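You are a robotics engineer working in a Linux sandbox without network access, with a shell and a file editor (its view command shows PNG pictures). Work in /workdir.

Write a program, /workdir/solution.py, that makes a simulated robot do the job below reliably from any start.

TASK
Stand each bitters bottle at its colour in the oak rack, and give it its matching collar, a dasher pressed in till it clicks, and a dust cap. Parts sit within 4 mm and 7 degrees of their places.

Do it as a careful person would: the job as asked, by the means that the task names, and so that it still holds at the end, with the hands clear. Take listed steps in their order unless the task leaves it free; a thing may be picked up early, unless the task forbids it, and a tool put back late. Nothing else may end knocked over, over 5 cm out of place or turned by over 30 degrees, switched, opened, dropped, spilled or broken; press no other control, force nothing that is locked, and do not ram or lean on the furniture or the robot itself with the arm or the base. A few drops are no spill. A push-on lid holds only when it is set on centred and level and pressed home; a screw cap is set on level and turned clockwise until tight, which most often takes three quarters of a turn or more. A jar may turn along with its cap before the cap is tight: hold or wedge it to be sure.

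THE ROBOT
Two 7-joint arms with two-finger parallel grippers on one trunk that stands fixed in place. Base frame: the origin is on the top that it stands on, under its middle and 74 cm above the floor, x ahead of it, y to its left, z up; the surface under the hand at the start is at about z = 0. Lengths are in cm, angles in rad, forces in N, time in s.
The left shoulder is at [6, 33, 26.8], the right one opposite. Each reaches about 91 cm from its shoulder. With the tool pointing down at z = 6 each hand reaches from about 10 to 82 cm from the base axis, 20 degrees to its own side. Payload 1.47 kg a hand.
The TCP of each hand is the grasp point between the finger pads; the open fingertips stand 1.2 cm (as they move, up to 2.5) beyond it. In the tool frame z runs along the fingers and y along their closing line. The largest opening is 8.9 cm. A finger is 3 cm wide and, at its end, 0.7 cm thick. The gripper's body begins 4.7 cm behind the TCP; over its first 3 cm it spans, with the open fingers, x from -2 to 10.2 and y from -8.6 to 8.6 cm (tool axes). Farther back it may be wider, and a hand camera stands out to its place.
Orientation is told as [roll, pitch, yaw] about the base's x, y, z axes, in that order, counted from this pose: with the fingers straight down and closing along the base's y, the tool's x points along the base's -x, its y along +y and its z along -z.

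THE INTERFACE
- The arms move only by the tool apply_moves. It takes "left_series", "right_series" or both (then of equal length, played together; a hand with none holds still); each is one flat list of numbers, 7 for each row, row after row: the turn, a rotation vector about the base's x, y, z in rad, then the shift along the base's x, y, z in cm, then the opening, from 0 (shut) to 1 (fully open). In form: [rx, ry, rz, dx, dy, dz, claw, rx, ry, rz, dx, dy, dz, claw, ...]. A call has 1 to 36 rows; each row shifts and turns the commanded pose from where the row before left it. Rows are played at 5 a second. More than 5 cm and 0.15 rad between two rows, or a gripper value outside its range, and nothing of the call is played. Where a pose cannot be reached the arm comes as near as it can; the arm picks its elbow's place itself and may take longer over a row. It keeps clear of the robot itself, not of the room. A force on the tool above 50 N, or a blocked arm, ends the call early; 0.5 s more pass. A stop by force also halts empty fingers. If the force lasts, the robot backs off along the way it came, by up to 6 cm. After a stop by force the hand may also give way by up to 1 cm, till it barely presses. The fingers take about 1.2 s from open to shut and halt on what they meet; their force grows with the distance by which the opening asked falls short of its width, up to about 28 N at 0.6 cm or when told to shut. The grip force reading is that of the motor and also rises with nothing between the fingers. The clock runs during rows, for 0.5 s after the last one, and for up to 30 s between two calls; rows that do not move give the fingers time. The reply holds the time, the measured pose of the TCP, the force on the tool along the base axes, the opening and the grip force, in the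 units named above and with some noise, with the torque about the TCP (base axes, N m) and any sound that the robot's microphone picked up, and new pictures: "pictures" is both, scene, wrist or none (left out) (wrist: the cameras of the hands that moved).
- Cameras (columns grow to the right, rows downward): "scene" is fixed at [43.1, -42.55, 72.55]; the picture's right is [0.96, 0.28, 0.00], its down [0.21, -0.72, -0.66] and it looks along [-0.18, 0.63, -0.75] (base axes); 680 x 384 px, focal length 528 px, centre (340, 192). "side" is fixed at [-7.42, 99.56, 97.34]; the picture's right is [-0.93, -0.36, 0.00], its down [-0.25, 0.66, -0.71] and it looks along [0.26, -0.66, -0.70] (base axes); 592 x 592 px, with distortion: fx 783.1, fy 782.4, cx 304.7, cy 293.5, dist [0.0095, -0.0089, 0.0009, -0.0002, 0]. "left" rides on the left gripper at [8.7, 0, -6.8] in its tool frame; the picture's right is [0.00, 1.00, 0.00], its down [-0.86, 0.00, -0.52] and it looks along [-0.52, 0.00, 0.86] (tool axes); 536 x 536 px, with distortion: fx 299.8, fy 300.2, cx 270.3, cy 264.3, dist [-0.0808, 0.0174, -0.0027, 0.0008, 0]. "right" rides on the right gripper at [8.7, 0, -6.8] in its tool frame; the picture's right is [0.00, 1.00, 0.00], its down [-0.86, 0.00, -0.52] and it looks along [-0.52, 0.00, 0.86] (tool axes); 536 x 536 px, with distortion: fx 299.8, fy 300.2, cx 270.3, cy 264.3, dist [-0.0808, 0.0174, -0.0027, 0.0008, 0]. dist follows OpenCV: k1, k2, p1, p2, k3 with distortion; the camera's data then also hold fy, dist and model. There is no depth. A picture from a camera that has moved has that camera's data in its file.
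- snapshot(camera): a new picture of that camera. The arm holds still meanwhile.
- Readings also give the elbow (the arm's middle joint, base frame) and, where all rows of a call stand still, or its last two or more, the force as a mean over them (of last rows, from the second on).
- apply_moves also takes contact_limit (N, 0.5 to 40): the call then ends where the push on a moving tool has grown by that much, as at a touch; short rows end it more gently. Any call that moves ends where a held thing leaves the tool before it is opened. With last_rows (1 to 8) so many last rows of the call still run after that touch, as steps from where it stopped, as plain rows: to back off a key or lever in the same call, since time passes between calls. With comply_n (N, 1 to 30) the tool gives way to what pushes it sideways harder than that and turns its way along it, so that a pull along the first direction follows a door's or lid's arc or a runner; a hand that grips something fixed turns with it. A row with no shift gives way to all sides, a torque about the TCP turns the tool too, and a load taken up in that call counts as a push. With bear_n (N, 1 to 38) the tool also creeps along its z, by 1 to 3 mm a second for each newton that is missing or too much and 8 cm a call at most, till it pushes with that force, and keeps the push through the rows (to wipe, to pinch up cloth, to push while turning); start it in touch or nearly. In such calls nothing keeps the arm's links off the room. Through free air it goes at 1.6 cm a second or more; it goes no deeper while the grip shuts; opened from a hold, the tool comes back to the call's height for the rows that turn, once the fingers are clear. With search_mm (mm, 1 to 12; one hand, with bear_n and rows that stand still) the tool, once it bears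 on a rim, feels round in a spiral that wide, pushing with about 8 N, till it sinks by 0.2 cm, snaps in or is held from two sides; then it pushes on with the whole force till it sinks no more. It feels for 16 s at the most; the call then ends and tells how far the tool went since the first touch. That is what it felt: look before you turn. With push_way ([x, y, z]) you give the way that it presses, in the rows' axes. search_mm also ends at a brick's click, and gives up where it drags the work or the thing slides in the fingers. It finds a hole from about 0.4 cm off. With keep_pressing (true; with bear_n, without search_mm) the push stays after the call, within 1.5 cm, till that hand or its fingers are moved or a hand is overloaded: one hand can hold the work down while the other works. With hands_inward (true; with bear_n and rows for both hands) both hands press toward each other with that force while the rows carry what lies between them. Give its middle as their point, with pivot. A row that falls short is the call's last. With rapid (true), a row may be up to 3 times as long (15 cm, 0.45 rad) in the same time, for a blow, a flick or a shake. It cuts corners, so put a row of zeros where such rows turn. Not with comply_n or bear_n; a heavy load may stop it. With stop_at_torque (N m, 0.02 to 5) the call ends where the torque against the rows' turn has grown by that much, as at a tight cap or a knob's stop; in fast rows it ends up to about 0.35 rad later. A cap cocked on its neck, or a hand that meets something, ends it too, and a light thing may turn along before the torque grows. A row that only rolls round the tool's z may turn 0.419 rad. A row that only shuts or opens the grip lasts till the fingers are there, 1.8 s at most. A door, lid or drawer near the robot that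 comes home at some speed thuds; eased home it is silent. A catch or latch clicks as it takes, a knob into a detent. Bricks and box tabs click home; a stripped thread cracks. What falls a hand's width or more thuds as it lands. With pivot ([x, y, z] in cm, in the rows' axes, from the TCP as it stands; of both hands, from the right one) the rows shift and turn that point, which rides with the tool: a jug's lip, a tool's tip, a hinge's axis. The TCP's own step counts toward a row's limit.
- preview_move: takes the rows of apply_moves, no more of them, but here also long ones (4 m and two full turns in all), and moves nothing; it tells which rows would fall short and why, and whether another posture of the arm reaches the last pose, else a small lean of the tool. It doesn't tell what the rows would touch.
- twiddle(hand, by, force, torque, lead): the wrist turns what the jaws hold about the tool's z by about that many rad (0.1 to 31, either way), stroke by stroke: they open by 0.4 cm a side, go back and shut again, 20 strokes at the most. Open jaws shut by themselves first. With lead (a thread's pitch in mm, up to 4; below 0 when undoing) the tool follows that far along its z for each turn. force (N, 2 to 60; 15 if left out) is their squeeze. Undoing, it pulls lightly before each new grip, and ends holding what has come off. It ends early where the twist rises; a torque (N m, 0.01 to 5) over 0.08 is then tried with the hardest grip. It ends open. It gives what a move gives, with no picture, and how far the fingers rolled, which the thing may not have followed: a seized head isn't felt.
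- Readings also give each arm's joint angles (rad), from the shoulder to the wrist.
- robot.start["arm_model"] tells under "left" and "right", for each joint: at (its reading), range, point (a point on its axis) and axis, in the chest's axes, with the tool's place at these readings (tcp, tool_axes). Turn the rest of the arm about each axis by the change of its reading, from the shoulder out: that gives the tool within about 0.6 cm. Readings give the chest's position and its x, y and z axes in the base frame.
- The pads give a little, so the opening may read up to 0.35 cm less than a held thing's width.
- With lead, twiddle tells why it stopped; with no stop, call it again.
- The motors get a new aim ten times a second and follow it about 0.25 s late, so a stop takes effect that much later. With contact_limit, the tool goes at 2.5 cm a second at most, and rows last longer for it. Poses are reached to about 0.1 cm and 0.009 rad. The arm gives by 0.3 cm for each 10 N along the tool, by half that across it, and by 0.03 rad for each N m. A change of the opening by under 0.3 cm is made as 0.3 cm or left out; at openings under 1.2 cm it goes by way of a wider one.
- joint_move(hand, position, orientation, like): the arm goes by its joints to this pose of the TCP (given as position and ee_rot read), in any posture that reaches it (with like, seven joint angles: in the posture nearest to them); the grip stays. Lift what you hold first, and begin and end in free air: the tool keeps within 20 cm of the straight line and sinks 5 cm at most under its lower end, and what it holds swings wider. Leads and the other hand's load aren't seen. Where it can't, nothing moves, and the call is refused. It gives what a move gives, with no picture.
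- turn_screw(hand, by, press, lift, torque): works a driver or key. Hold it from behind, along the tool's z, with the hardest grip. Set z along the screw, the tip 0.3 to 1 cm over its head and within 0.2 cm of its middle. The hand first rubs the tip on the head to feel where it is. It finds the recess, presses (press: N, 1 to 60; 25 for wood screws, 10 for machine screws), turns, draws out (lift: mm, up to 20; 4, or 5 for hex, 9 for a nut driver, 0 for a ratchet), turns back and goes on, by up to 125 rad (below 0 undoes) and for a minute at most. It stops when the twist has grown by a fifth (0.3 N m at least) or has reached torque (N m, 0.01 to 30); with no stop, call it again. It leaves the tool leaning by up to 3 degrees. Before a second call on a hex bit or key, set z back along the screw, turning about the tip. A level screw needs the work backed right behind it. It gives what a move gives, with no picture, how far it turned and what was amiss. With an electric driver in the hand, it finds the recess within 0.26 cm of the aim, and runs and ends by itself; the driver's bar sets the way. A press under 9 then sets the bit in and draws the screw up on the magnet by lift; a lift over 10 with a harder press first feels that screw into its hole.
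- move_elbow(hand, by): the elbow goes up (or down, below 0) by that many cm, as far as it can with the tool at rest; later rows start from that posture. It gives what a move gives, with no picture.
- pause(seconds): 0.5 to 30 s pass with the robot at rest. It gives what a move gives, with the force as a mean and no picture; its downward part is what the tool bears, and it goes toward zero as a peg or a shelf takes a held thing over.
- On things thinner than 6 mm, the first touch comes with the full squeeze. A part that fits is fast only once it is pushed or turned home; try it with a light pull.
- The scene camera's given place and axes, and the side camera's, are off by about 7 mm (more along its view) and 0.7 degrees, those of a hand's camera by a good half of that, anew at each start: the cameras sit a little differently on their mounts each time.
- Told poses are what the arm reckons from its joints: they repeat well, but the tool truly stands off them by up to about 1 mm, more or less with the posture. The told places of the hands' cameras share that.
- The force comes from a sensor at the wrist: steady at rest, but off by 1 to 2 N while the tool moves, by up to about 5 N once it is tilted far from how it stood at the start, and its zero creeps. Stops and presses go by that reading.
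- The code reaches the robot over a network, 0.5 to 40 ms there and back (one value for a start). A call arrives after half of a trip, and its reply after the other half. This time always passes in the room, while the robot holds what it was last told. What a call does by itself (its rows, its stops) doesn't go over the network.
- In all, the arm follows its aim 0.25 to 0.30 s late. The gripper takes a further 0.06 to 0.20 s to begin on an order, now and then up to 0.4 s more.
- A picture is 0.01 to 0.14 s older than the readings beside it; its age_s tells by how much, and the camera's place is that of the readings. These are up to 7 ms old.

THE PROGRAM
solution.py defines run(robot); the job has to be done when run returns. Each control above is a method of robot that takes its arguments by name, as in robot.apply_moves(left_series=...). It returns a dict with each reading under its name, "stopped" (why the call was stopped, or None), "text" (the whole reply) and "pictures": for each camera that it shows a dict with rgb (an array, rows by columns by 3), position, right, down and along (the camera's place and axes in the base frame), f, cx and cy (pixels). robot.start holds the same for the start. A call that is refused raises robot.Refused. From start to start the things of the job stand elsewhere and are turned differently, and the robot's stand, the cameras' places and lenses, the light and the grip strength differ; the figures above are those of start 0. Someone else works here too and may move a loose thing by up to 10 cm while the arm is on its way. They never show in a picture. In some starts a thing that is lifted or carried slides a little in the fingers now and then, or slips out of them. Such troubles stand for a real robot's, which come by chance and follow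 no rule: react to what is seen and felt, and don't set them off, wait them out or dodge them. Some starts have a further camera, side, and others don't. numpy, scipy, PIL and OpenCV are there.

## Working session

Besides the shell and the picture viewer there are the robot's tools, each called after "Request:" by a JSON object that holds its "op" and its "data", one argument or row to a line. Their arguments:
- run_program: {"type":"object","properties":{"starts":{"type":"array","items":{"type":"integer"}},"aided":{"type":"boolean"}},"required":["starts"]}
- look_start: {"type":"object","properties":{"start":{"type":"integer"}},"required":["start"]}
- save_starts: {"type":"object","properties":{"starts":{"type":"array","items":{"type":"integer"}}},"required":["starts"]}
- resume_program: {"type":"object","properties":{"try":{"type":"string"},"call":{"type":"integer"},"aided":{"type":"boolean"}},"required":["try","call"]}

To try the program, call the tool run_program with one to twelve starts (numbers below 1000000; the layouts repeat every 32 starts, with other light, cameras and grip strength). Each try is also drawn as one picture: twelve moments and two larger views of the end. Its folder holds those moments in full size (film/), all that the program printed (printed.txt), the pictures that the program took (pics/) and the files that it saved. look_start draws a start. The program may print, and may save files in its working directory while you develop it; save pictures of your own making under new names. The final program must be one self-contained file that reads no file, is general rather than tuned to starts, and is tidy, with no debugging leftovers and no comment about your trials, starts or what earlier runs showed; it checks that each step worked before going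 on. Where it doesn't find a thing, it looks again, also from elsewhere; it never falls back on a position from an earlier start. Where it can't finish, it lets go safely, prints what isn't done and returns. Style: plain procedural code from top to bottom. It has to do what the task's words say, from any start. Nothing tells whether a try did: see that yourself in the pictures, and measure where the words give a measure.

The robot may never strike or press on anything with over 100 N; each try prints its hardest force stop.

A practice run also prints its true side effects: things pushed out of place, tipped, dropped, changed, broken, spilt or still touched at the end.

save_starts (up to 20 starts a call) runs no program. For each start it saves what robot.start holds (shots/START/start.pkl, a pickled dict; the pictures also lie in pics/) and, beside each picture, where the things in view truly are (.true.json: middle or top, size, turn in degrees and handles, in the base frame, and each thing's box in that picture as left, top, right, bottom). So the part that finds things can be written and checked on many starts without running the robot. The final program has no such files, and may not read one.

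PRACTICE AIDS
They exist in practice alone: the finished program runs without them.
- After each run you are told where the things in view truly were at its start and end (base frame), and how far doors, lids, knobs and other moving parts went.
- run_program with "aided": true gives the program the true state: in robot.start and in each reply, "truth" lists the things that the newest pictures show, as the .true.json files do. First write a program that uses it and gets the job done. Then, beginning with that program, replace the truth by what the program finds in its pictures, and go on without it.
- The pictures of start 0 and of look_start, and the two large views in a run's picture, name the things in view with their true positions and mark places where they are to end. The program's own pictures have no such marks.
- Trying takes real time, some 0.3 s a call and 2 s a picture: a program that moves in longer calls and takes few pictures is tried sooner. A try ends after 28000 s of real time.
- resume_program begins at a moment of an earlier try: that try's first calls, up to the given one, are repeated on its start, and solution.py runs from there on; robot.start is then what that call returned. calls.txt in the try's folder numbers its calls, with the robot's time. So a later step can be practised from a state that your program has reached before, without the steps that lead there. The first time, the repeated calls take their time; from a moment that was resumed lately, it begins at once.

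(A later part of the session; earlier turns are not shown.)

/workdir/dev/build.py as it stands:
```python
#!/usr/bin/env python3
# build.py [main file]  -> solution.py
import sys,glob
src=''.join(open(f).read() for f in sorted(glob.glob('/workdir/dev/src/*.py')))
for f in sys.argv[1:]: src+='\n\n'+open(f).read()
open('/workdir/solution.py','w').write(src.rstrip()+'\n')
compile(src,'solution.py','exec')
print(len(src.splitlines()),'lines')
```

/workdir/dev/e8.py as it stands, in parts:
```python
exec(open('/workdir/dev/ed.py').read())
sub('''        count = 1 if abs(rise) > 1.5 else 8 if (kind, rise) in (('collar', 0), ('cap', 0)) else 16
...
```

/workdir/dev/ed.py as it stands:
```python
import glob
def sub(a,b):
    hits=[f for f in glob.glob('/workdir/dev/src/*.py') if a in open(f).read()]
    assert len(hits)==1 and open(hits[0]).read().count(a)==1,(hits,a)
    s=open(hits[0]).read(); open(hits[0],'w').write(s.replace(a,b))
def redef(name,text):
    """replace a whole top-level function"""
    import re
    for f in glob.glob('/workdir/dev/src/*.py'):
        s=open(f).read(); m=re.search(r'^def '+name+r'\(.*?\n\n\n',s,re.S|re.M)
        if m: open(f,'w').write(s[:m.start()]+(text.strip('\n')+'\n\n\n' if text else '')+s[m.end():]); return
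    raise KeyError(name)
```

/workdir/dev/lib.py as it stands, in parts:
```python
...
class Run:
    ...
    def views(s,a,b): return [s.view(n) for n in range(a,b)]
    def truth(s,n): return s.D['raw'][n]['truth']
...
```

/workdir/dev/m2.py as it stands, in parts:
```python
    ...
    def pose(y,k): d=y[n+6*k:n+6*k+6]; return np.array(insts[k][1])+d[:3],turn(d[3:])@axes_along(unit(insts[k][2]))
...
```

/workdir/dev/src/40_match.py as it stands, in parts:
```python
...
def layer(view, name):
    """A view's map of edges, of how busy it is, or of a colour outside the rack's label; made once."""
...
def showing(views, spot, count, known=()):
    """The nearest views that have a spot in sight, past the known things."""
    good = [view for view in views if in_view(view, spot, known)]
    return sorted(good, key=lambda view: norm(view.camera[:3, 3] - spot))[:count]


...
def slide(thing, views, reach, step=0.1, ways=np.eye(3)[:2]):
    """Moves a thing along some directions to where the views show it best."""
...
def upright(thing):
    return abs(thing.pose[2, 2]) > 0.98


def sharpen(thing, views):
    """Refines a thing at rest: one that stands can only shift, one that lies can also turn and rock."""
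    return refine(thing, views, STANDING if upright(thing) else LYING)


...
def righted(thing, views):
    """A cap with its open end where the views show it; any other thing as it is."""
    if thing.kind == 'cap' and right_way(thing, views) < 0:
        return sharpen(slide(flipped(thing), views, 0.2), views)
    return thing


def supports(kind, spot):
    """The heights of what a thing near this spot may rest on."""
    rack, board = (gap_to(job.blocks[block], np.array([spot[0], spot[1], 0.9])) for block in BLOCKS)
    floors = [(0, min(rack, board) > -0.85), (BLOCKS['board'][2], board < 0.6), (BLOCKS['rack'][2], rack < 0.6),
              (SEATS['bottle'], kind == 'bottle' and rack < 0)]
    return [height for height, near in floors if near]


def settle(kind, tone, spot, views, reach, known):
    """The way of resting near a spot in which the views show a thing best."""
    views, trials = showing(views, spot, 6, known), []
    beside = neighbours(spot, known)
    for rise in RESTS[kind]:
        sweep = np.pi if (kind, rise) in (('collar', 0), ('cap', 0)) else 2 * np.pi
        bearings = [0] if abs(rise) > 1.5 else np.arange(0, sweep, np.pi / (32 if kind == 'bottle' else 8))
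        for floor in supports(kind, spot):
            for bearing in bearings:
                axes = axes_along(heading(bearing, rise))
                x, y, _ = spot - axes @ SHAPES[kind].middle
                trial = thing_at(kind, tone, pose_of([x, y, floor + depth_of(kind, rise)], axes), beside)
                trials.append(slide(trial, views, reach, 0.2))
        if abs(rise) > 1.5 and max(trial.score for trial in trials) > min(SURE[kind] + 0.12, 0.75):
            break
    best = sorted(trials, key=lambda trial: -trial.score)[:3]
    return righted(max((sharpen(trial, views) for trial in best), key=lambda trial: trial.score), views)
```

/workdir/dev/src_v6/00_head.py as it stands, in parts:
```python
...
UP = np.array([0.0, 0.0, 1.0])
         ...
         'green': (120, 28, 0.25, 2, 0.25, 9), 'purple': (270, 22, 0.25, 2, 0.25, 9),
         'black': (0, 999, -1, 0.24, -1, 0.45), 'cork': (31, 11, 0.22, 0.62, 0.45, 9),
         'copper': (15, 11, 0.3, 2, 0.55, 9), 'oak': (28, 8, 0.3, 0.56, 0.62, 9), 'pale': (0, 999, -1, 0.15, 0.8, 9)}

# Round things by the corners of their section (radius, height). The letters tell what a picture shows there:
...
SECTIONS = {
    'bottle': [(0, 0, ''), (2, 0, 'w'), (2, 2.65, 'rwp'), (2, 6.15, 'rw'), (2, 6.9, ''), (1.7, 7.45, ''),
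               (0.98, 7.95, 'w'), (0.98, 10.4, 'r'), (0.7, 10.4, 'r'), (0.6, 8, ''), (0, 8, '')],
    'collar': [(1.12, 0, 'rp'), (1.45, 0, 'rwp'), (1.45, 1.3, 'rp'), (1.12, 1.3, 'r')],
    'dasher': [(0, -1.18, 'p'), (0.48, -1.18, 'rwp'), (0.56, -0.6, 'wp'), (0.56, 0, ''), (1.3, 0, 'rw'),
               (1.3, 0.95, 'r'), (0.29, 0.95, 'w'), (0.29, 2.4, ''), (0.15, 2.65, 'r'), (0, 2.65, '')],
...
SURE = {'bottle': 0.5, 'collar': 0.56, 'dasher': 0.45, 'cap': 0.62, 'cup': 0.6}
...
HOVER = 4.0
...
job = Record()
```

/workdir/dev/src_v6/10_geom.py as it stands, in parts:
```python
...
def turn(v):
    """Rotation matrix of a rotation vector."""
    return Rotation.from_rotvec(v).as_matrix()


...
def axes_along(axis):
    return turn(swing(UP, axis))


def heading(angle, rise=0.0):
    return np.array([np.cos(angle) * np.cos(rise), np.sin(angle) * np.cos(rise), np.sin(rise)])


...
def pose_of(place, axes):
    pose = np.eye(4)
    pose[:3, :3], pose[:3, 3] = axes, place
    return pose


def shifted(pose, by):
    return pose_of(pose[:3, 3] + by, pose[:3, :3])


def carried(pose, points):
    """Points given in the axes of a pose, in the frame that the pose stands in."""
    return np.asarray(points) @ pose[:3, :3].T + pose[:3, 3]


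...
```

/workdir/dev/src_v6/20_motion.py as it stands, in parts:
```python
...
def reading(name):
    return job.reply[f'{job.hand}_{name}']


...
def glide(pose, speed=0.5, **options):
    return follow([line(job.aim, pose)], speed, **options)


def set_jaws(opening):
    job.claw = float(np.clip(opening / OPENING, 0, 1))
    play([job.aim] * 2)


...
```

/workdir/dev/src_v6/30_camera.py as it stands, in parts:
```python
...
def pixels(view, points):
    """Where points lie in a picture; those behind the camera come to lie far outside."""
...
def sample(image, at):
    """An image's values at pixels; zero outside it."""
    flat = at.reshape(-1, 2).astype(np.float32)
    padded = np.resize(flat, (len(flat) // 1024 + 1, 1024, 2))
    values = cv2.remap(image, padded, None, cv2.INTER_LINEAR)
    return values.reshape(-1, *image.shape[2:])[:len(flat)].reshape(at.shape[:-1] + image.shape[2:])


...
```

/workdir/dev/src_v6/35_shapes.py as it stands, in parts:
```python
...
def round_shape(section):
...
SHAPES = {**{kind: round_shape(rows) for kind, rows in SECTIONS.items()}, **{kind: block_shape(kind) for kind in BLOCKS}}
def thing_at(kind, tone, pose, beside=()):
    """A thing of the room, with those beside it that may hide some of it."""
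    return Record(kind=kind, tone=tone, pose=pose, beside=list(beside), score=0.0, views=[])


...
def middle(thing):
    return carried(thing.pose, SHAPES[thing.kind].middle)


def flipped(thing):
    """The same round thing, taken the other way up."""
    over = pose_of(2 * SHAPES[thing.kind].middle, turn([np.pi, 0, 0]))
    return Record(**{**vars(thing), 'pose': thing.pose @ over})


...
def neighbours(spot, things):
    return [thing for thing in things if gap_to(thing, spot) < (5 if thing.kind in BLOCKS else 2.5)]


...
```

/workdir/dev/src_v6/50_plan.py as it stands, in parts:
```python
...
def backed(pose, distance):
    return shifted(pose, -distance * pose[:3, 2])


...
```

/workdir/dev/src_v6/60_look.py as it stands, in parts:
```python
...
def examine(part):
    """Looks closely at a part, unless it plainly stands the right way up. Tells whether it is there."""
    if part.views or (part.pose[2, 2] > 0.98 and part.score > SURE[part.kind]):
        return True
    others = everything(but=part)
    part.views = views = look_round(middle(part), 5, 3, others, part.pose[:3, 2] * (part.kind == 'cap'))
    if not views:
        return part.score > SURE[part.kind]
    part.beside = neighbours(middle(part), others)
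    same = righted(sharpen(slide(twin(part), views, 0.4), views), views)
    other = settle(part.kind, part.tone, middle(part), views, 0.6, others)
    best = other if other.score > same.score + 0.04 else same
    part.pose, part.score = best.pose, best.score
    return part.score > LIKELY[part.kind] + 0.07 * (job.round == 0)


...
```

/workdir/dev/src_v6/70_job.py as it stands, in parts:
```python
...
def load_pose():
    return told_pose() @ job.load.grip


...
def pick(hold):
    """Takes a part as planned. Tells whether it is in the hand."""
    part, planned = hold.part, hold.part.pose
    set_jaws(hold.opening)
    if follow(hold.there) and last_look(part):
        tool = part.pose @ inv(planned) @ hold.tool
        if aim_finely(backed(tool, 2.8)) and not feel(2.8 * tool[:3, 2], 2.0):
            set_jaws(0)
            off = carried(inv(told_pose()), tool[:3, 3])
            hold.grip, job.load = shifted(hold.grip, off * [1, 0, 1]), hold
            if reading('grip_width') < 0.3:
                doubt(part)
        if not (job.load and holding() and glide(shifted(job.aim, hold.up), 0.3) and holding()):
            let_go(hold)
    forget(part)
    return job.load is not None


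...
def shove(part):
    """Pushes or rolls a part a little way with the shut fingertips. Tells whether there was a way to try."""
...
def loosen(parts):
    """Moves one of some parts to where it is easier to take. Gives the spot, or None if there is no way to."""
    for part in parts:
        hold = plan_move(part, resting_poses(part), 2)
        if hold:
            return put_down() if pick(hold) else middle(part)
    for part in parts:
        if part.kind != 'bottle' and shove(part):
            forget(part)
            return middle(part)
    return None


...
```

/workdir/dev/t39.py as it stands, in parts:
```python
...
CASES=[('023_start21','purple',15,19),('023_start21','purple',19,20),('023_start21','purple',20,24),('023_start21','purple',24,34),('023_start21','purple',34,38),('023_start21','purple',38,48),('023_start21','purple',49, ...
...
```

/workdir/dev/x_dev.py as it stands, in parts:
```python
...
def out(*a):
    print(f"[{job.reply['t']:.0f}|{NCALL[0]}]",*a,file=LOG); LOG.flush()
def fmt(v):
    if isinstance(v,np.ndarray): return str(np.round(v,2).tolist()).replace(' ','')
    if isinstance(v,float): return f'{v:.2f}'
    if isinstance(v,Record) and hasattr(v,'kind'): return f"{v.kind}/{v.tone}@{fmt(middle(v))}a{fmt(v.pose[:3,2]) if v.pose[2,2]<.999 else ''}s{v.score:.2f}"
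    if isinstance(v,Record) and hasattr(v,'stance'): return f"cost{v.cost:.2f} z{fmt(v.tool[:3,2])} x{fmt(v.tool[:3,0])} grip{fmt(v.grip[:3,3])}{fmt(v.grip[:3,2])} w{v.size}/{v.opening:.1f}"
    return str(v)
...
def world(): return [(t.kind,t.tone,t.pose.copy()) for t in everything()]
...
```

```bash
cd /workdir/dev && cat > e9.py <<'EOF'
exec(open('/workdir/dev/ed.py').read())
sub("> min(SURE[kind] + 0.12, 0.75):","> (0.62 if kind == 'bottle' else 0.75):")
sub('''    best = sorted(trials, key=lambda trial: -trial.score)[:3]
    return righted(max((sharpen(trial, views) for trial in best), key=lambda trial: trial.score), views)
''','''    best = sorted(trials, key=lambda trial: -merit(trial, views))[:3]
    return righted(max((sharpen(trial, views) for trial in best), key=lambda trial: merit(trial, views)), views)
''')
sub('''def supports(kind, spot):''','''def merit(thing, views):
    """A thing's score; for a bottle that lies, less by how little glass the views show at its neck and foot."""
    if thing.kind != 'bottle' or upright(thing) or not views:
        return thing.score
    ends = carried(thing.pose, np.outer([0.4, 9.2, 9.6, 10], UP))
    return thing.score - 0.3 * (1 - np.mean([sample(layer(view, 'glass'), pixels(view, ends)) for view in views]))


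def supports(kind, spot):''')
sub('''         'black': (0, 999, -1, 0.24, -1, 0.45), 'cork': (31, 11, 0.22, 0.62, 0.45, 9),
''','''         'black': (0, 999, -1, 0.24, -1, 0.45), 'cork': (31, 11, 0.22, 0.62, 0.45, 9),
         'glass': (10, 25, 0.2, 2, -1, 0.65),
''')
sub('''    other = settle(part.kind, part.tone, middle(part), views, 0.6, others)
    best = other if other.score > same.score + 0.04 else same
''','''    other = settle(part.kind, part.tone, middle(part), views, 1.8 if part.kind == 'bottle' else 0.6, others)
    best = other if merit(other, views) > merit(same, views) + 0.04 else same
''')
sub('''    set_jaws(hold.opening)
    glide(backed(job.aim, HOVER + 1))''','''    set_jaws(max(hold.opening, reading('grip_width') + 0.5))
    glide(backed(job.aim, HOVER + 1))''')
sub("if part.kind != 'bottle' and shove(part):","if not (part.kind == 'bottle' and upright(part)) and shove(part):")
EOF
python3 e9.py; python3 t39.py
```

```text
start21 15-19 n3 true 0.68 found 0.66 err [-1.  -1.3  0. ] ang 178 1.1s
start21 19-20 n1 true 0.45 
start21 20-24 n2 true 0.55 found 0.37 err [-0.3 -0.3  3.2] ang 90 4.6s
start21 24-34 n6 true 0.55 found 0.58 err [ 0.   0.  -0.1] ang 1 3.0s
start21 34-38 n4 true 0.56 found 0.37 err [-0.6  0.1  3.2] ang 90 3.4s
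start21 38-48 n6 true 0.58 found 0.60 err [0. 0. 0.] ang 1 1.9s
start21 49-53 n4 true 0.52 found 0.51 err [-0.5 -0.6  0.1] ang 2 5.5s
start21 53-55 n2 true 0.51 found 0.54 err [-0.6 -0.7 -0. ] ang 178 1.2s
start21 59-69 n6 true 0.57 found 0.58 err [-0. -0.  0.] ang 2 1.4s
start21 73-76 n3 true 0.59 found 0.58 err [0.3 0.5 0. ] ang 1 1.0s
start21 77-81 n1 true 0.38 found 0.49 err [ -0.7   8.6 -11.1] ang 90 6.8s
start21 81-84 n2 true 0.60 found 0.59 err [0.5 0.2 0. ] ang 0 1.0s
start21 85-89 n4 true 0.62 found 0.48 err [-0.6 -0.   3.3] ang 90 3.3s
start3 15-19 n2 true 0.61 found 0.61 err [-0.1 -0.3  0. ] ang 2 0.7s
start3 19-21 n2 true 0.52 found 0.58 err [ 0.4  0.6 -0. ] ang 3 0.7s
start3 22-26 n3 true 0.53 found 0.39 err [-0.3  0.1  3.3] ang 90 3.8s
start3 26-36 n5 true 0.52 found 0.47 err [-0.  -0.1  0.2] ang 6 4.5s
start3 47-51 n1 true 0.63 found 0.43 err [ 1.9 -0.1  3.3] ang 90 3.7s
start9 15-19 n1 true 0.43 found 0.40 err [-0.5 -1.   1. ] ang 90 2.2s
start9 19-22 n3 true 0.50 found 0.37 err [-1.5 -0.6  2.8] ang 90 3.1s
start9 26-29 n3 true 0.50 found 0.37 err [-0.3  0.   1. ] ang 90 3.6s
```

```bash
cd /workdir/dev && cat > t40.py <<'EOF'
exec(open('/workdir/dev/t39.py').read().split('last=None')[0])
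last=None
for run,col,a,b in CASES:
    if run!=last: R=Run(run); last=run
    T=R.world(a); V=R.views(a,b); job.holes={}
    x=[x for n in range(a,b) for x in R.truth(n) if x['name'].startswith(col+' bitters')][0]
    known=[t for t in T if not(t.kind=='bottle' and t.tone==col)]
    c=np.array(x['centre']); sc=[]
    for sgn in (1,-1):
        ax=sgn*heading(np.radians(x['yaw']+90)); t=thing_at('bottle',col,pose_of(c-5.2*ax,axes_along(ax)),neighbours(c,known)); vs=showing(V,c,6,known)
        sc.append((sharpen(t,vs).score,t))
    t=max(sc,key=lambda e:e[0])[1]
    f=flipped(t); f.pose=shifted(f.pose,-1.6*t.pose[:3,2])
    o=''
    for q in (t,f):
        ends = carried(q.pose, np.outer([0.4, 9.2, 9.6, 10], UP))
        o+=str(np.mean([sample(layer(view, 'glass'), pixels(view, ends)) for view in vs],0).round(1))+' '
    ends = carried(t.pose, np.outer([0.4, 9.6], UP))
    print(run[4:],a,o,cv2.cvtColor(sample(vs[0].rgb,pixels(vs[0],ends))[None],cv2.COLOR_RGB2HSV).round(2).tolist().__repr__()[:0],cv2.cvtColor(sample(vs[0].rgb,pixels(vs[0],ends))[None],cv2.COLOR_RGB2HSV).ravel().round(2))
EOF
python3 t40.py
```

```text
start21 15 [0.2 0.6 0.7 0.7] [0.7 0.2 0.3 0.3]   [271.24   0.57   0.71   0.     1.     0.03]
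start21 19 [0.9 0.  0.  0. ] [0.1 0.  0.  0. ]   [  8.6    0.3    0.36 253.86   0.07   0.58]
start21 20 [0.9 0.  0.1 0.5] [0.2 0.5 0.5 0.5]   [354.19   0.33   0.38 356.79   0.15   0.52]
start21 24 [0.5 0.7 0.5 0.4] [0.5 0.6 0.5 0.4]   [0.   0.   0.   5.52 0.19 0.47]
start21 34 [0.3 0.  0.  0.3] [0.2 0.6 0.7 0.5]   [  6.99   0.18   0.3  218.56   0.12   1.12]
start21 38 [0.8 0.5 0.3 0.4] [0.5 0.6 0.5 0.4]   [ 20.     0.44   0.51 357.83   0.1    0.57]
start21 49 [0.3 0.4 0.6 0.7] [0.7 0.4 0.3 0.2]   [ 5.66  0.22  0.43 15.83  0.34  0.29]
start21 53 [0.9 0.4 0.1 0. ] [0.5 1.  0.4 0.2]   [ 18.87   0.75   0.2  358.12   0.13   0.45]
start21 59 [0.5 0.6 0.6 0.8] [0.5 0.7 0.4 0.3]   [ 15.77   0.44   0.37 356.83   0.13   0.52]
start21 73 [0.9 0.3 0.3 0.3] [0.5 0.7 0.1 0. ]   [ 11.4    0.67   0.19 254.04   0.08   0.62]
start21 77 [0. 1. 1. 1.] [0. 1. 1. 1.]   [323.48   0.07   0.56  16.45   0.44   0.45]
start21 81 [0.6 0.  0.  0.2] [0.  0.1 0.2 0.3]   [  3.44   0.21   0.32 306.91   0.06   0.54]
start21 85 [0.8 0.2 0.5 0.4] [0.3 0.2 0.2 0.2]   [17.61  0.42  0.4  10.1   0.33  0.38]
start3 15 [0.  0.1 0.9 1. ] [0.6 0.  0.  0.4]   [271.51   0.33   0.95   9.38   0.41   0.08]
start3 19 [0.8 0.  0.  0. ] [0.3 0.6 0.4 0.2]   [ 18.31   0.76   0.18 279.21   0.06   0.61]
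start3 22 [0.5 0.1 0.3 0.3] [0.2 0.4 0.3 0.3]   [289.05   0.42   0.5    6.22   0.24   0.47]
start3 26 [0.4 0.6 0.4 0.5] [0.5 0.4 0.4 0.4]   [ 21.08   0.35   0.54 340.81   0.11   0.57]
start3 47 [0.3 0.  0.  0. ] [0.  0.2 0.  0. ]   [357.49   0.17   0.44 339.79   0.11   0.49]
start9 15 [1. 1. 1. 1.] [1. 0. 0. 0.]   [18.42  0.44  0.34 20.92  0.49  0.35]
start9 19 [0.7 0.  0.  0. ] [0.7 0.7 0.3 0.3]   [ 11.26   0.42   0.34 282.2    0.08   0.59]
start9 26 [0.9 0.2 0.  0.1] [0.8 0.3 0.3 0.3]   [ 18.92   0.41   0.31 267.48   0.1    0.63]
```

```bash
cd /workdir/dev && cat > e10.py <<'EOF'
exec(open('/workdir/dev/ed.py').read())
sub('''    best = sorted(trials, key=lambda trial: -merit(trial, views))[:3]
    return righted(max((sharpen(trial, views) for trial in best), key=lambda trial: merit(trial, views)), views)
''','''    best = sorted(trials, key=lambda trial: -trial.score)[:3]
    return righted(max((sharpen(trial, views) for trial in best), key=lambda trial: trial.score), views)
''')
redef('merit','')
sub('''         'glass': (10, 25, 0.2, 2, -1, 0.65),
''','')
sub("merit(other, views) > merit(same, views) + 0.04","other.score > same.score + 0.04")
EOF
python3 e10.py; grep -n -B4 -A3 "^def supports" src/40_match.py; cat > t41.py <<'EOF'
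exec(open('/workdir/dev/t39.py').read().split('last=None')[0])
S0=SECTIONS['bottle']
def variant(base,sh):
    s=list(S0)
    if base: s[1]=(2,0,'rw')
    if sh: s[4]=(2,6.9,'w'); s[5]=(1.7,7.45,'w')
    SHAPES['bottle']=round_shape(s)
Rs={r:Run(r) for r in {c[0] for c in CASES}}
for base,sh in ((0,0),(1,0),(0,1),(1,1)):
    variant(base,sh); D=[]; U=[]
    for run,col,a,b in CASES:
        R=Rs[run]; job.mount=R.D['mount']; T=R.world(a); V=R.views(a,b); job.holes={}
        x=[x for n in range(a,b) for x in R.truth(n) if x['name'].startswith(col+' bitters')][0]
        known=[t for t in T if not(t.kind=='bottle' and t.tone==col)]
        c=np.array(x['centre']); sc=[]
        for sgn in (1,-1):
            ax=sgn*heading(np.radians(x['yaw']+90)); t=thing_at('bottle',col,pose_of(c-5.2*ax,axes_along(ax)),neighbours(c,known)); vs=showing(V,c,6,known)
            sc.append((sharpen(t,vs).score,t))
        t=max(sc,key=lambda e:e[0])[1]; t=sharpen(slide(t,vs,0.6),vs)
        f=flipped(t); f.pose=shifted(f.pose,-1.6*t.pose[:3,2]); f=sharpen(slide(f,vs,0.6),vs)
        D.append(t.score-f.score)
    for run,R in Rs.items():
        job.mount=R.D['mount']; T=R.world(10); V=R.views(0,10)
        for t in T:
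            if t.kind=='bottle':
                t.beside=neighbours(middle(t),[o for o in T if o is not t]); vs=showing(V,middle(t),6,[o for o in T if o is not t]); U.append(sharpen(t,vs).score)
    print(base,sh,'lead',np.round(D,2),'mean',np.mean(D).round(3),'\n   standing',np.round(U,2),np.mean(U).round(3))
EOF
python3 t41.py
```

```text
152-        return sharpen(slide(flipped(thing), views, 0.2), views)
153-    return thing
154-
155-
156:def supports(kind, spot):
157-    """The heights of what a thing near this spot may rest on."""
158-    rack, board = (gap_to(job.blocks[block], np.array([spot[0], spot[1], 0.9])) for block in BLOCKS)
159-    floors = [(0, min(rack, board) > -0.85), (BLOCKS['board'][2], board < 0.6), (BLOCKS['rack'][2], rack < 0.6),
0 0 lead [ 0.02  0.02  0.08 -0.    0.06  0.11  0.04  0.1   0.05  0.09  0.01  0.09  0.1   0.    0.09  0.07  0.1   0.03  0.06  0.06 -0.01] mean 0.056 
   standing [0.57 0.73 0.76 0.72 0.66 0.58 0.7  0.77 0.67 0.63 0.66 0.77 0.8  0.73 0.6 ] 0.69
1 0 lead [0.07 0.04 0.13 0.05 0.08 0.13 0.01 0.06 0.12 0.07 0.02 0.05 0.13 0.04 0.04 0.1  0.15 0.13 0.05 0.06 0.  ] mean 0.072 
   standing [0.57 0.73 0.75 0.73 0.65 0.57 0.68 0.77 0.69 0.61 0.65 0.77 0.79 0.74 0.6 ] 0.686
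0 1 lead [ 0.04  0.03  0.1   0.    0.07  0.11  0.02  0.07  0.05  0.05  0.03  0.09  0.12 -0.    0.09  0.07  0.1   0.04  0.06  0.03  0.03] mean 0.057 
   standing [0.57 0.73 0.76 0.73 0.66 0.57 0.71 0.76 0.68 0.63 0.66 0.77 0.8  0.74 0.6 ] 0.691
1 1 lead [0.08 0.05 0.12 0.06 0.07 0.12 0.01 0.05 0.12 0.07 0.02 0.05 0.12 0.04 0.03 0.1  0.14 0.12 0.06 0.04 0.01] mean 0.071 
   standing [0.57 0.73 0.75 0.74 0.65 0.57 0.69 0.76 0.69 0.61 0.65 0.77 0.79 0.74 0.59] 0.687
```

```bash
cd /workdir/dev && cat > e11.py <<'EOF'
exec(open('/workdir/dev/ed.py').read())
sub("'bottle': [(0, 0, ''), (2, 0, 'w'),","'bottle': [(0, 0, ''), (2, 0, 'rw'),")
EOF
python3 e11.py; python3 t39.py; cat > x_tip.py <<'EOF'
DONE=[]
_pick=pick
def pick(hold):
    r=_pick(hold)
    if r and hold.part.kind=='bottle' and hold.part.tone in('purple','yellow') and hold.part.tone not in DONE:
        DONE.append(hold.part.tone)
        glide(shifted(job.aim,-hold.up+1.3*UP))
        b=0.7*len(DONE)+10*job.sheet
        p=load_pose(); glide(pose_of(p[:3,3],turn(0.45*heading(b))@p[:3,:3])@inv(hold.grip))
        set_jaws(7); out('DROPPED',fmt(load_pose()[:3,3]))
        job.load=None; glide(shifted(job.aim,8*UP))
        return False
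    return r
_fit=fit
def fit(kind,colour):
    if kind=='bottle': _fit(kind,colour)
def check_stock(): pass
def inspect():
    if all(job.stacks.values()) or job.round==1:
        for s in job.stacks.values(): s+=[Record(kind='cap',tone='black',home=True,pose=pose_of([0,0,-50],np.eye(3)))]*(4-len(s))
EOF
python3 build.py x_dev.py x_tip.py
```

```text
start21 15-19 n3 true 0.70 found 0.64 err [-0.3 -0.3 -0. ] ang 1 1.1s
start21 19-20 n1 true 0.47 
start21 20-24 n2 true 0.56 found 0.55 err [0.1 0.  0. ] ang 0 5.3s
start21 24-34 n6 true 0.57 found 0.58 err [ 0.1  0.1 -0.1] ang 1 3.5s
start21 34-38 n4 true 0.55 found 0.55 err [-0.   0.1  0. ] ang 0 3.7s
start21 38-48 n6 true 0.61 found 0.63 err [ 0.  0. -0.] ang 1 2.1s
start21 49-53 n4 true 0.53 found 0.54 err [0.1 0.2 0.1] ang 1 6.5s
start21 53-55 n2 true 0.48 found 0.54 err [-0.5 -0.6 -0. ] ang 1 1.2s
start21 59-69 n6 true 0.58 found 0.60 err [-0.  0. -0.] ang 2 1.5s
start21 73-76 n3 true 0.57 found 0.61 err [0.  0.2 0. ] ang 1 1.0s
start21 77-81 n1 true 0.42 found 0.47 err [ -1.3   6.5 -14.3] ang 10 8.0s
start21 81-84 n2 true 0.55 found 0.52 err [-0.4 -0.2  0. ] ang 1 1.5s
start21 85-89 n4 true 0.61 found 0.55 err [-0.8 -0.3  0.1] ang 1 3.2s
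start3 15-19 n2 true 0.63 found 0.64 err [ 0.  -0.2  0. ] ang 2 0.7s
start3 19-21 n2 true 0.49 found 0.52 err [ 0.3  0.5 -0.1] ang 1 0.7s
start3 22-26 n3 true 0.54 found 0.53 err [-0.  -0.   0.1] ang 1 4.3s
start3 26-36 n5 true 0.53 found 0.55 err [-0.1 -0.1  0.2] ang 1 4.7s
start3 47-51 n1 true 0.66 found 0.63 err [-0.   0.   0.1] ang 2 0.8s
start9 15-19 n1 true 0.43 found 0.43 err [ 0.2 -0.8 -0.4] ang 5 2.3s
start9 19-22 n3 true 0.47 found 0.58 err [-1.9 -0.1 -0.3] ang 170 2.1s
start9 26-29 n3 true 0.49 found 0.39 err [ 1.3 -0.2 -2.2] ang 74 4.6s
1662 lines
```

Request:
{"op": "run_program", "data": {
  "starts": [3,21,9,5],
  "aided": true
}}

```text
start 3: the program ran to its end; ended at 1304 s after 557 calls; force stops 0; side effects: none; picture: runs/024_start3/film.png
truly, at the start (base frame, cm): oak bitters rack middle [45.6, 14.2, 1.7], turned -93.0 degrees; red bitters bottle middle [32.3, -5.1, 5.2], turned 170.0 degrees; red collar middle [35.1, 14.8, 2.5], turned -169.0 degrees; black dust cap middle [27.2, 37.4, 1.1], turned 135.0 degrees; orange bitters bottle middle [43.2, -8.2, 5.2], turned -150.0 degrees; orange collar middle [34.5, 33.5, 2.5], turned -90.0 degrees; black dust cap middle [25.6, 27.7, 2.9], turned -177.0 degrees; yellow bitters bottle middle [25.2, 0.6, 5.2], turned -89.0 degrees; yellow collar middle [38.7, 9.6, 0.7], turned -90.0 degrees; black dust cap middle [16.1, 19.8, 1.1], turned 142.0 degrees; green bitters bottle middle [15.1, -6.6, 5.2], turned -164.0 degrees; green collar middle [34.5, 21.5, 2.5], turned -90.0 degrees; black dust cap middle [14.9, 15.1, 1.1], turned -168.0 degrees; purple bitters bottle middle [35.1, 2.3, 5.2], turned -105.0 degrees; purple collar middle [36.0, 27.1, 2.5], turned -167.0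 degrees; black dust cap middle [18.7, 9.6, 1.1], turned 159.0 degrees
truly, at the end (base frame, cm): oak bitters rack middle [45.6, 14.2, 1.7], turned -93.0 degrees; red bitters bottle middle [47.1, 27.3, 6.4], turned -145.0 degrees; red collar middle [35.1, 14.8, 2.5], turned -169.0 degrees; black dust cap middle [27.2, 37.4, 1.1], turned 135.0 degrees; orange bitters bottle middle [46.8, 20.7, 6.4], turned -120.0 degrees; orange collar middle [34.5, 33.5, 2.5], turned -90.0 degrees; black dust cap middle [25.6, 27.7, 2.9], turned -177.0 degrees; yellow bitters bottle middle [46.5, 14.2, 6.4], turned -57.0 degrees; yellow collar middle [38.3, 16.5, 0.7], turned -122.0 degrees; black dust cap middle [16.1, 19.8, 1.1], turned 142.0 degrees; green bitters bottle middle [46.1, 7.5, 6.4], turned -119.0 degrees; green collar middle [34.5, 21.5, 2.5], turned -90.0 degrees; black dust cap middle [14.9, 15.1, 1.1], turned -168.0 degrees; purple bitters bottle middle [38.7, 1.4, 1.9], turned -4.0 degrees; purple collar middle [36.0, 27.1, 2.5], turned -167.0 degrees; black dust cap middle [18.7, 9.6, 1.1], turned 159.0 degrees
All five bottles are complete.

start 21: the program ran to its end; ended at 379 s after 188 calls; force stops 0; side effects: none; picture: runs/024_start21/film.png
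truly, at the start (base frame, cm): oak bitters rack middle [44.5, 13.0, 1.7], turned -90.0 degrees; red bitters bottle middle [25.4, -5.9, 5.2], turned -18.0 degrees; red collar middle [34.5, 15.5, 2.5], turned -90.0 degrees; black dust cap middle [19.5, 36.5, 1.1], turned -85.0 degrees; orange bitters bottle middle [34.7, -9.3, 5.2], turned 38.0 degrees; orange collar middle [39.8, 35.5, 0.7], turned -124.0 degrees; black dust cap middle [19.3, 29.7, 1.1], turned 79.0 degrees; yellow bitters bottle middle [20.6, 3.0, 5.2], turned -91.0 degrees; yellow collar middle [34.5, 9.5, 2.5], turned -90.0 degrees; black dust cap middle [16.4, 24.1, 1.1], turned 75.0 degrees; green bitters bottle middle [11.6, 6.7, 5.2], turned -64.0 degrees; green collar middle [34.5, 21.5, 2.5], turned -90.0 degrees; black dust cap middle [22.8, 13.4, 2.9], turned -156.0 degrees; purple bitters bottle middle [33.6, -1.3, 5.2], turned -87.0 degrees; purple collar middle [36.1, 27.5, 2.5], turned 13.0 degrees; black dust cap middle [23.5, 9.5, 2.9], turned -90.0 degrees
truly, at the end (base frame, cm): oak bitters rack middle [44.5, 13.0, 1.7], turned -90.0 degrees; red bitters bottle middle [45.3, 26.2, 6.4], turned 42.0 degrees; red collar middle [34.5, 15.5, 2.5], turned -90.0 degrees; black dust cap middle [19.5, 36.5, 1.1], turned -85.0 degrees; orange bitters bottle middle [45.4, 19.6, 6.4], turned 83.0 degrees; orange collar middle [39.8, 35.5, 0.7], turned -124.0 degrees; black dust cap middle [19.3, 29.7, 1.1], turned 79.0 degrees; yellow bitters bottle middle [45.4, 13.0, 6.4], turned -46.0 degrees; yellow collar middle [34.5, 9.5, 2.5], turned -90.0 degrees; black dust cap middle [16.4, 24.1, 1.1], turned 75.0 degrees; green bitters bottle middle [45.4, 6.4, 6.4], turned -19.0 degrees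; green collar middle [34.5, 21.5, 2.5], turned -90.0 degrees; black dust cap middle [22.8, 13.4, 2.9], turned -156.0 degrees; purple bitters bottle middle [45.3, -0.2, 6.4], turned -75.0 degrees; purple collar middle [36.1, 27.5, 2.5], turned 13.0 degrees; black dust cap middle [23.5, 9.5, 2.9], turned -90.0 degrees
All five bottles are complete.

start 9: the program ran to its end; ended at 421 s after 208 calls; force stops 0; side effects: none; picture: runs/024_start9/film.png
truly, at the start (base frame, cm): oak bitters rack middle [45.8, 11.7, 1.7], turned -88.0 degrees; red bitters bottle middle [32.2, -6.3, 5.2], turned -53.0 degrees; red collar middle [36.3, 14.8, 2.5], turned -163.0 degrees; black dust cap middle [19.7, 34.5, 1.1], turned -136.0 degrees; orange bitters bottle middle [42.0, -9.4, 5.2], turned -92.0 degrees; orange collar middle [34.5, 33.5, 2.5], turned -90.0 degrees; black dust cap middle [16.7, 30.9, 1.1], turned -156.0 degrees; yellow bitters bottle middle [24.2, -4.8, 5.2], turned -100.0 degrees; yellow collar middle [37.6, 5.8, 1.4], turned -130.0 degrees; black dust cap middle [19.6, 22.3, 1.1], turned -23.0 degrees; green bitters bottle middle [11.8, -3.1, 5.2], turned -93.0 degrees; green collar middle [37.7, 19.1, 1.5], turned -64.0 degrees; black dust cap middle [17.4, 13.0, 1.1], turned 108.0 degrees; purple bitters bottle middle [33.9, 1.2, 5.2], turned -91.0 degrees; purple collar middle [34.5, 27.5, 2.5], turned -90.0 degrees; black dust cap middle [14.6, 4.9, 1.1], turned 77.0 degrees
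truly, at the end (base frame, cm): oak bitters rack middle [45.8, 11.7, 1.7], turned -88.0 degrees; red bitters bottle middle [46.3, 24.9, 6.4], turned -7.0 degrees; red collar middle [36.3, 14.8, 2.5], turned -163.0 degrees; black dust cap middle [19.7, 34.5, 1.1], turned -136.0 degrees; orange bitters bottle middle [46.5, 18.2, 6.4], turned -63.0 degrees; orange collar middle [34.5, 33.5, 2.5], turned -90.0 degrees; black dust cap middle [16.7, 30.9, 1.1], turned -156.0 degrees; yellow bitters bottle middle [46.8, 11.7, 6.4], turned -69.0 degrees; yellow collar middle [37.6, 5.8, 1.4], turned -130.0 degrees; black dust cap middle [19.6, 22.3, 1.1], turned -23.0 degrees; green bitters bottle middle [46.9, 5.1, 6.4], turned -78.0 degrees; green collar middle [37.7, 19.1, 1.5], turned -64.0 degrees; black dust cap middle [17.4, 13.0, 1.1], turned 108.0 degrees; purple bitters bottle middle [47.2, -1.6, 6.4], turned 21.0 degrees; purple collar middle [34.5, 27.5, 2.5], turned -90.0 degrees; black dust cap middle [14.6, 4.9, 1.1], turned 77.0 degrees
All five bottles are complete.

start 5: the program ran to its end; ended at 1255 s after 575 calls; force stops 0; side effects: none; picture: runs/024_start5/film.png
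truly, at the start (base frame, cm): oak bitters rack middle [44.7, 16.5, 1.7], turned -92.0 degrees; red bitters bottle middle [29.8, -4.4, 5.2], turned 16.0 degrees; red collar middle [34.5, 15.5, 2.5], turned -90.0 degrees; black dust cap middle [24.2, 30.7, 2.9], turned -89.0 degrees; orange bitters bottle middle [39.1, -9.8, 5.2], turned 89.0 degrees; orange collar middle [34.5, 33.5, 2.5], turned -90.0 degrees; black dust cap middle [14.7, 26.5, 1.1], turned -57.0 degrees; yellow bitters bottle middle [19.3, -3.7, 5.2], turned 178.0 degrees; yellow collar middle [33.6, 8.5, 2.5], turned -31.0 degrees; black dust cap middle [25.2, 20.7, 2.9], turned 32.0 degrees; green bitters bottle middle [27.9, -11.2, 5.2], turned 85.0 degrees; green collar middle [34.5, 21.5, 2.5], turned -90.0 degrees; black dust cap middle [19.5, 18.1, 1.1], turned 24.0 degrees; purple bitters bottle middle [34.4, 1.9, 5.2], turned -90.0 degrees; purple collar middle [34.5, 27.5, 2.5], turned -90.0 degrees; black dust cap middle [19.3, 13.6, 1.1], turned -89.0 degrees
truly, at the end (base frame, cm): oak bitters rack middle [44.7, 16.5, 1.7], turned -92.0 degrees; red bitters bottle middle [46.0, 29.7, 6.4], turned 80.0 degrees; red collar middle [34.5, 15.5, 2.5], turned -90.0 degrees; black dust cap middle [24.2, 30.7, 2.9], turned -89.0 degrees; orange bitters bottle middle [45.9, 23.1, 6.4], turned 134.0 degrees; orange collar middle [34.5, 33.5, 2.5], turned -90.0 degrees; black dust cap middle [14.7, 26.5, 1.1], turned -57.0 degrees; yellow bitters bottle middle [45.6, 16.5, 6.4], turned -78.0 degrees; yellow collar middle [33.6, 8.5, 2.5], turned -31.0 degrees; black dust cap middle [25.2, 20.7, 2.9], turned 32.0 degrees; green bitters bottle middle [45.4, 9.8, 6.4], turned 115.0 degrees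; green collar middle [34.5, 21.5, 2.5], turned -90.0 degrees; black dust cap middle [19.5, 18.1, 1.1], turned 24.0 degrees; purple bitters bottle middle [45.2, 3.3, 6.4], turned -76.0 degrees; purple collar middle [34.5, 27.5, 2.5], turned -90.0 degrees; black dust cap middle [19.3, 13.6, 1.1], turned -89.0 degrees
All five bottles are complete.
```

```bash
cd /workdir/dev && for s in 3 5; do echo == $s; grep "DROPPED\| try \|examine\| plan \| pick \|loosen\|nudge\|! \|put_down\|carry\|probe" ../runs/024_start$s/trace.txt | sed 's/bottle\///; s/kind=bottle //; s/views[0-9]*-[0-9]* [0-9]*s //' | cut -c1-150 | head -64; done; for s in 21 9; do echo == $s; grep "DROPPED\|attempt=[1-9]" ../runs/024_start$s/trace.txt | cut -c1-150; done
```

```text
== 3
[40|32] try colour=purple attempt=0 part=purple@[35.02,2.23,5.2]as0.64
[40|32] examine True purple@[35.02,2.23,5.2]as0.64
[40|34] plan hold=cost0.00 z[0.0,-0.0,-1.0] x[-0.87,-0.5,0.0] grip[0.0,-0.0,11.41][0.0,-0.0,-1.0] w2.04/3.4
[91|44] pick True purple@[35.1,2.28,5.2]as0.64 w2.05
[98|47] DROPPED [35.15,2.18,1.39]
[123|60] try colour=purple attempt=1 part=purple@[39.02,5.82,1.97]a[0.09,1.0,-0.02]s0.57
[149|70] examine True purple@[38.82,5.87,2.06]a[0.04,1.0,0.01]s0.64
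[158|73] plan hold=None
[177|76] nudge at=[39.09,12.98,2.85] z=[0.0,0.0,-1.0] x=[1.0,-0.04,0.0] way=[-0.19,-5.0,0.0]
[189|82] loosen [38.82,5.87,2.06]
[212|94] try colour=purple attempt=2 part=purple@[38.86,1.42,2.01]a[0.02,1.0,-0.01]s0.62
[240|104] examine True purple@[38.74,1.46,2.03]a[0.03,1.0,-0.0]s0.60
[240|104] plan hold=None
[251|105] loosen None
[251|105] try colour=green attempt=0 part=green@[15.01,-6.83,5.2]as0.54
[251|105] examine True green@[15.01,-6.83,5.2]as0.54
[251|107] plan hold=cost0.00 z[-0.0,-0.0,-1.0] x[-1.0,0.0,0.0] grip[0.0,0.0,11.41][-0.0,0.0,-1.0] w2.04/3.4
[271|116] pick True green@[15.14,-6.71,5.2]as0.54 w2.05
[275|118] carry True z[0.0,-0.0,-1.0] x[-0.71,-0.7,0.0]
[283|122] probe number=0 height=0.08 touched=True
[287|125] try colour=yellow attempt=0 part=yellow@[25.1,0.5,5.22]as0.74
[287|125] examine True yellow@[25.1,0.5,5.22]as0.74
[287|127] plan hold=cost0.00 z[-0.0,-0.0,-1.0] x[-0.97,-0.26,0.0] grip[-0.0,0.0,11.41][0.0,-0.0,-1.0] w2.04/3.4
[309|136] pick True yellow@[25.2,0.53,5.22]as0.74 w2.0
[315|139] DROPPED [25.17,0.54,1.37]
[340|152] try colour=yellow attempt=1 part=yellow@[25.21,1.05,5.2]as0.74
[340|152] examine True yellow@[25.21,1.05,5.2]as0.74
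[345|157] plan hold=cost0.00 z[-0.0,0.0,-1.0] x[0.7,-0.71,-0.0] grip[-0.0,0.0,11.41][-0.0,0.0,-1.0] w2.04/3.4
[367|166] pick True yellow@[25.12,1.1,5.2]as0.74 w2.05
[372|168] carry True z[0.0,0.0,-1.0] x[0.97,-0.26,0.0]
[380|173] probe number=0 height=0.04 touched=True
[384|176] try colour=orange attempt=0 part=orange@[43.23,-8.27,5.21]as0.61
[384|176] examine True orange@[43.23,-8.27,5.21]as0.61
[384|178] plan hold=cost0.00 z[0.0,-0.0,-1.0] x[-0.87,-0.5,-0.0] grip[0.0,-0.0,11.41][-0.0,-0.0,-1.0] w2.04/3.4
[406|187] pick True orange@[43.24,-8.28,5.21]as0.61 w2.05
[410|189] carry True z[0.0,-0.0,-1.0] x[-0.5,-0.86,0.0]
[419|194] probe number=0 height=-0.04 touched=True
[423|197] try colour=red attempt=0 part=red@[32.26,-5.2,5.22]as0.59
[423|197] examine True red@[32.26,-5.2,5.22]as0.59
[423|199] plan hold=cost0.00 z[0.0,-0.0,-1.0] x[-0.97,-0.26,0.0] grip[-0.0,-0.0,11.41][0.0,-0.0,-1.0] w2.04/3.4
[444|208] pick True red@[32.32,-5.21,5.22]as0.59 w2.05
[450|210] carry True z[-0.0,-0.0,-1.0] x[-0.5,-0.86,0.0]
[457|213] probe number=0 height=0.02 touched=True
[529|256] try colour=purple attempt=0 part=purple@[38.72,1.47,2.08]a[0.04,1.0,0.02]s0.63
[529|256] examine True purple@[38.72,1.47,2.08]a[0.04,1.0,0.02]s0.63
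[529|256] plan hold=None
[550|259] nudge at=[38.72,1.47,6.53] z=[0.0,0.0,-1.0] x=[1.0,-0.04,0.0] way=[-3.0,0.12,0.0]
[561|265] loosen [38.72,1.47,2.08]
[583|277] try colour=purple attempt=1 part=purple@[38.69,0.69,2.0]a[0.02,1.0,0.03]s0.54
[609|287] examine True purple@[38.87,1.49,1.98]a[0.07,1.0,0.0]s0.61
[609|287] plan hold=None
[631|290] nudge at=[38.87,1.49,6.41] z=[0.0,0.0,-1.0] x=[-0.07,-1.0,0.0] way=[-2.99,0.21,0.0]
[641|295] loosen [38.87,1.49,1.98]
[664|307] try colour=purple attempt=2 part=purple@[38.8,1.6,1.97]a[0.08,1.0,-0.0]s0.65
[691|317] examine True purple@[38.84,1.49,2.0]a[0.05,1.0,0.0]s0.57
[698|320] plan hold=None
[716|323] nudge at=[38.78,0.34,6.61] z=[-0.01,-0.14,-0.99] x=[-0.05,-0.99,0.14] way=[-3.0,0.16,0.0]
[725|327] loosen [38.84,1.49,2.0]
[747|339] try colour=purple attempt=3 part=purple@[38.69,0.66,1.98]a[0.03,1.0,0.03]s0.55
[774|349] examine True purple@[38.84,1.46,1.98]a[0.07,1.0,-0.0]s0.61
[774|349] plan hold=None
[791|352] nudge at=[38.84,1.46,6.41] z=[0.0,0.0,-1.0] x=[0.07,1.0,0.0] way=[-2.99,0.2,0.0]
[801|358] loosen [38.84,1.46,1.98]
[826|370] try colour=purple attempt=4 part=purple@[38.68,0.65,1.97]a[0.03,1.0,0.03]s0.55
== 5
[40|32] try colour=purple attempt=0 part=purple@[34.39,1.85,5.2]as0.66
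[40|32] examine True purple@[34.39,1.85,5.2]as0.66
[40|34] plan hold=cost0.00 z[-0.0,-0.0,-1.0] x[-0.87,-0.5,0.0] grip[-0.0,0.0,11.41][-0.0,-0.0,-1.0] w2.04/3.4
[91|44] pick True purple@[34.43,1.87,5.2]as0.66 w2.02
[98|47] DROPPED [34.56,1.96,1.36]
[124|60] try colour=purple attempt=1 part=purple@[34.7,1.43,5.2]as0.68
[124|60] examine True purple@[34.7,1.43,5.2]as0.68
[124|62] plan hold=cost0.08 z[-0.0,0.0,-1.0] x[0.87,0.5,-0.0] grip[0.0,0.0,11.41][-0.0,-0.0,-1.0] w2.04/3.4
[153|70] pick True purple@[34.72,1.41,5.2]as0.68 w2.02
[156|72] carry True z[0.0,0.0,-1.0] x[0.71,0.71,0.0]
[164|77] probe number=0 height=0.01 touched=True
[168|80] try colour=green attempt=0 part=green@[27.85,-11.25,5.2]as0.66
[168|80] examine True green@[27.85,-11.25,5.2]as0.66
[168|82] plan hold=cost0.00 z[-0.0,-0.0,-1.0] x[-0.97,-0.26,0.0] grip[0.0,0.0,11.41][0.0,-0.0,-1.0] w2.04/3.4
[193|89] pick True green@[27.9,-11.24,5.21]as0.66 w2.05
[197|91] carry True z[-0.0,0.0,-1.0] x[-0.71,-0.71,-0.0]
[204|94] probe number=0 height=0.01 touched=True
[208|97] try colour=yellow attempt=0 part=yellow@[19.23,-3.7,5.21]as0.80
[208|97] examine True yellow@[19.23,-3.7,5.21]as0.80
[208|99] plan hold=cost0.00 z[-0.0,-0.0,-1.0] x[-1.0,0.0,0.0] grip[-0.0,0.0,11.41][0.0,-0.0,-1.0] w2.04/3.4
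[226|108] pick True yellow@[19.32,-3.69,5.21]as0.80 w2.05
[233|111] DROPPED [19.35,-3.54,1.21]
[258|124] try colour=yellow attempt=1 part=yellow@[21.15,-12.42,1.97]a[0.87,-0.48,0.03]s0.68
[286|134] examine True yellow@[21.19,-12.44,1.96]a[0.87,-0.49,0.01]s0.66
[296|137] plan hold=None
[310|140] nudge at=[14.47,-14.37,2.86] z=[0.07,-0.27,-0.96] x=[0.96,0.27,0.0] way=[4.81,1.35,0.0]
[321|144] loosen [21.19,-12.44,1.96]
[345|157] try colour=yellow attempt=2 part=yellow@[22.83,-10.86,1.98]a[0.86,-0.51,-0.0]s0.74
[372|167] examine True yellow@[22.86,-10.86,2.01]a[0.86,-0.51,-0.01]s0.65
[372|167] plan hold=None
[386|170] nudge at=[16.2,-13.0,2.92] z=[0.03,-0.14,-0.99] x=[0.97,0.25,0.0] way=[4.84,1.25,0.0]
[399|176] loosen [22.86,-10.86,2.01]
[423|189] try colour=yellow attempt=3 part=yellow@[25.76,-6.12,1.94]a[0.87,-0.49,0.0]s0.73
[448|199] examine True yellow@[25.72,-6.15,1.96]a[0.87,-0.49,-0.0]s0.61
[456|202] plan hold=None
[471|205] nudge at=[26.07,-6.34,6.47] z=[0.12,-0.07,-0.99] x=[0.49,0.87,0.0] way=[-1.47,-2.61,0.0]
[481|211] loosen [25.72,-6.15,1.96]
[506|223] try colour=yellow attempt=4 part=yellow@[25.76,-6.1,1.92]a[0.85,-0.52,0.0]s0.75
[531|233] examine True yellow@[25.75,-6.1,1.92]a[0.86,-0.5,-0.0]s0.58
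[538|236] plan hold=None
[553|239] nudge at=[26.1,-6.3,6.45] z=[0.12,-0.07,-0.99] x=[-0.5,-0.86,-0.0] way=[-1.51,-2.59,0.0]
[564|245] loosen [25.75,-6.1,1.92]
[587|257] try colour=yellow attempt=5 part=yellow@[25.75,-6.1,1.92]a[0.85,-0.52,0.0]s0.76
[612|267] examine True yellow@[25.74,-6.09,1.94]a[0.86,-0.5,-0.0]s0.58
[619|270] plan hold=None
[634|273] nudge at=[25.78,-6.11,6.5] z=[0.24,-0.14,-0.96] x=[0.5,0.86,0.0] way=[-1.51,-2.59,0.0]
[643|277] loosen [25.74,-6.09,1.94]
[668|289] try colour=yellow attempt=6 part=yellow@[25.71,-6.3,1.98]a[0.87,-0.5,-0.0]s0.79
[693|299] examine True yellow@[25.77,-6.36,2.03]a[0.86,-0.51,0.01]s0.63
[700|302] plan hold=None
[714|305] nudge at=[26.41,-6.73,6.66] z=[0.12,-0.07,-0.99] x=[0.85,-0.5,0.14] way=[-1.52,-2.59,0.0]
[724|311] loosen [25.77,-6.36,2.03]
[747|323] try colour=yellow attempt=7 part=yellow@[25.78,-6.13,1.94]a[0.85,-0.52,0.0]s0.76
[772|333] examine True yellow@[25.75,-6.15,1.94]a[0.86,-0.51,0.0]s0.58
[779|336] plan hold=None
[794|339] nudge at=[26.1,-6.36,6.46] z=[0.12,-0.07,-0.99] x=[0.51,0.86,0.0] way=[-1.54,-2.57,0.0]
[805|345] loosen [25.75,-6.15,1.94]
[830|357] try colour=yellow attempt=8 part=yellow@[25.78,-6.12,1.92]a[0.85,-0.52,0.01]s0.76
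[854|367] examine True yellow@[25.77,-6.12,1.92]a[0.86,-0.51,-0.0]s0.59
[862|370] plan hold=None
[876|373] nudge at=[26.12,-6.33,6.44] z=[0.12,-0.07,-0.99] x=[-0.51,-0.86,-0.0] way=[-1.54,-2.57,0.0]
[887|379] loosen [25.77,-6.12,1.92]
[910|391] try colour=yellow attempt=9 part=yellow@[25.69,-6.42,1.99]a[0.86,-0.52,-0.0]s0.78
[934|401] examine True yellow@[25.73,-6.46,2.0]a[0.85,-0.52,-0.0]s0.62
== 21
[97|47] DROPPED [33.5,-1.22,1.15]
[123|60] try kind=bottle colour=purple attempt=1 part=bottle/purple@[33.28,-1.1,5.21]as0.60
[234|114] DROPPED [20.53,2.85,1.27]
[261|127] try kind=bottle colour=yellow attempt=1 part=bottle/yellow@[19.96,2.72,5.21]as0.78
== 9
[109|50] DROPPED [33.93,1.02,1.33]
[135|63] try kind=bottle colour=purple attempt=1 part=bottle/purple@[28.06,-0.35,2.01]a[-0.97,-0.23,0.01]s0.61
[278|134] DROPPED [24.34,-4.9,1.24]
[304|147] try kind=bottle colour=yellow attempt=1 part=bottle/yellow@[23.78,-5.1,5.2]as0.80
```

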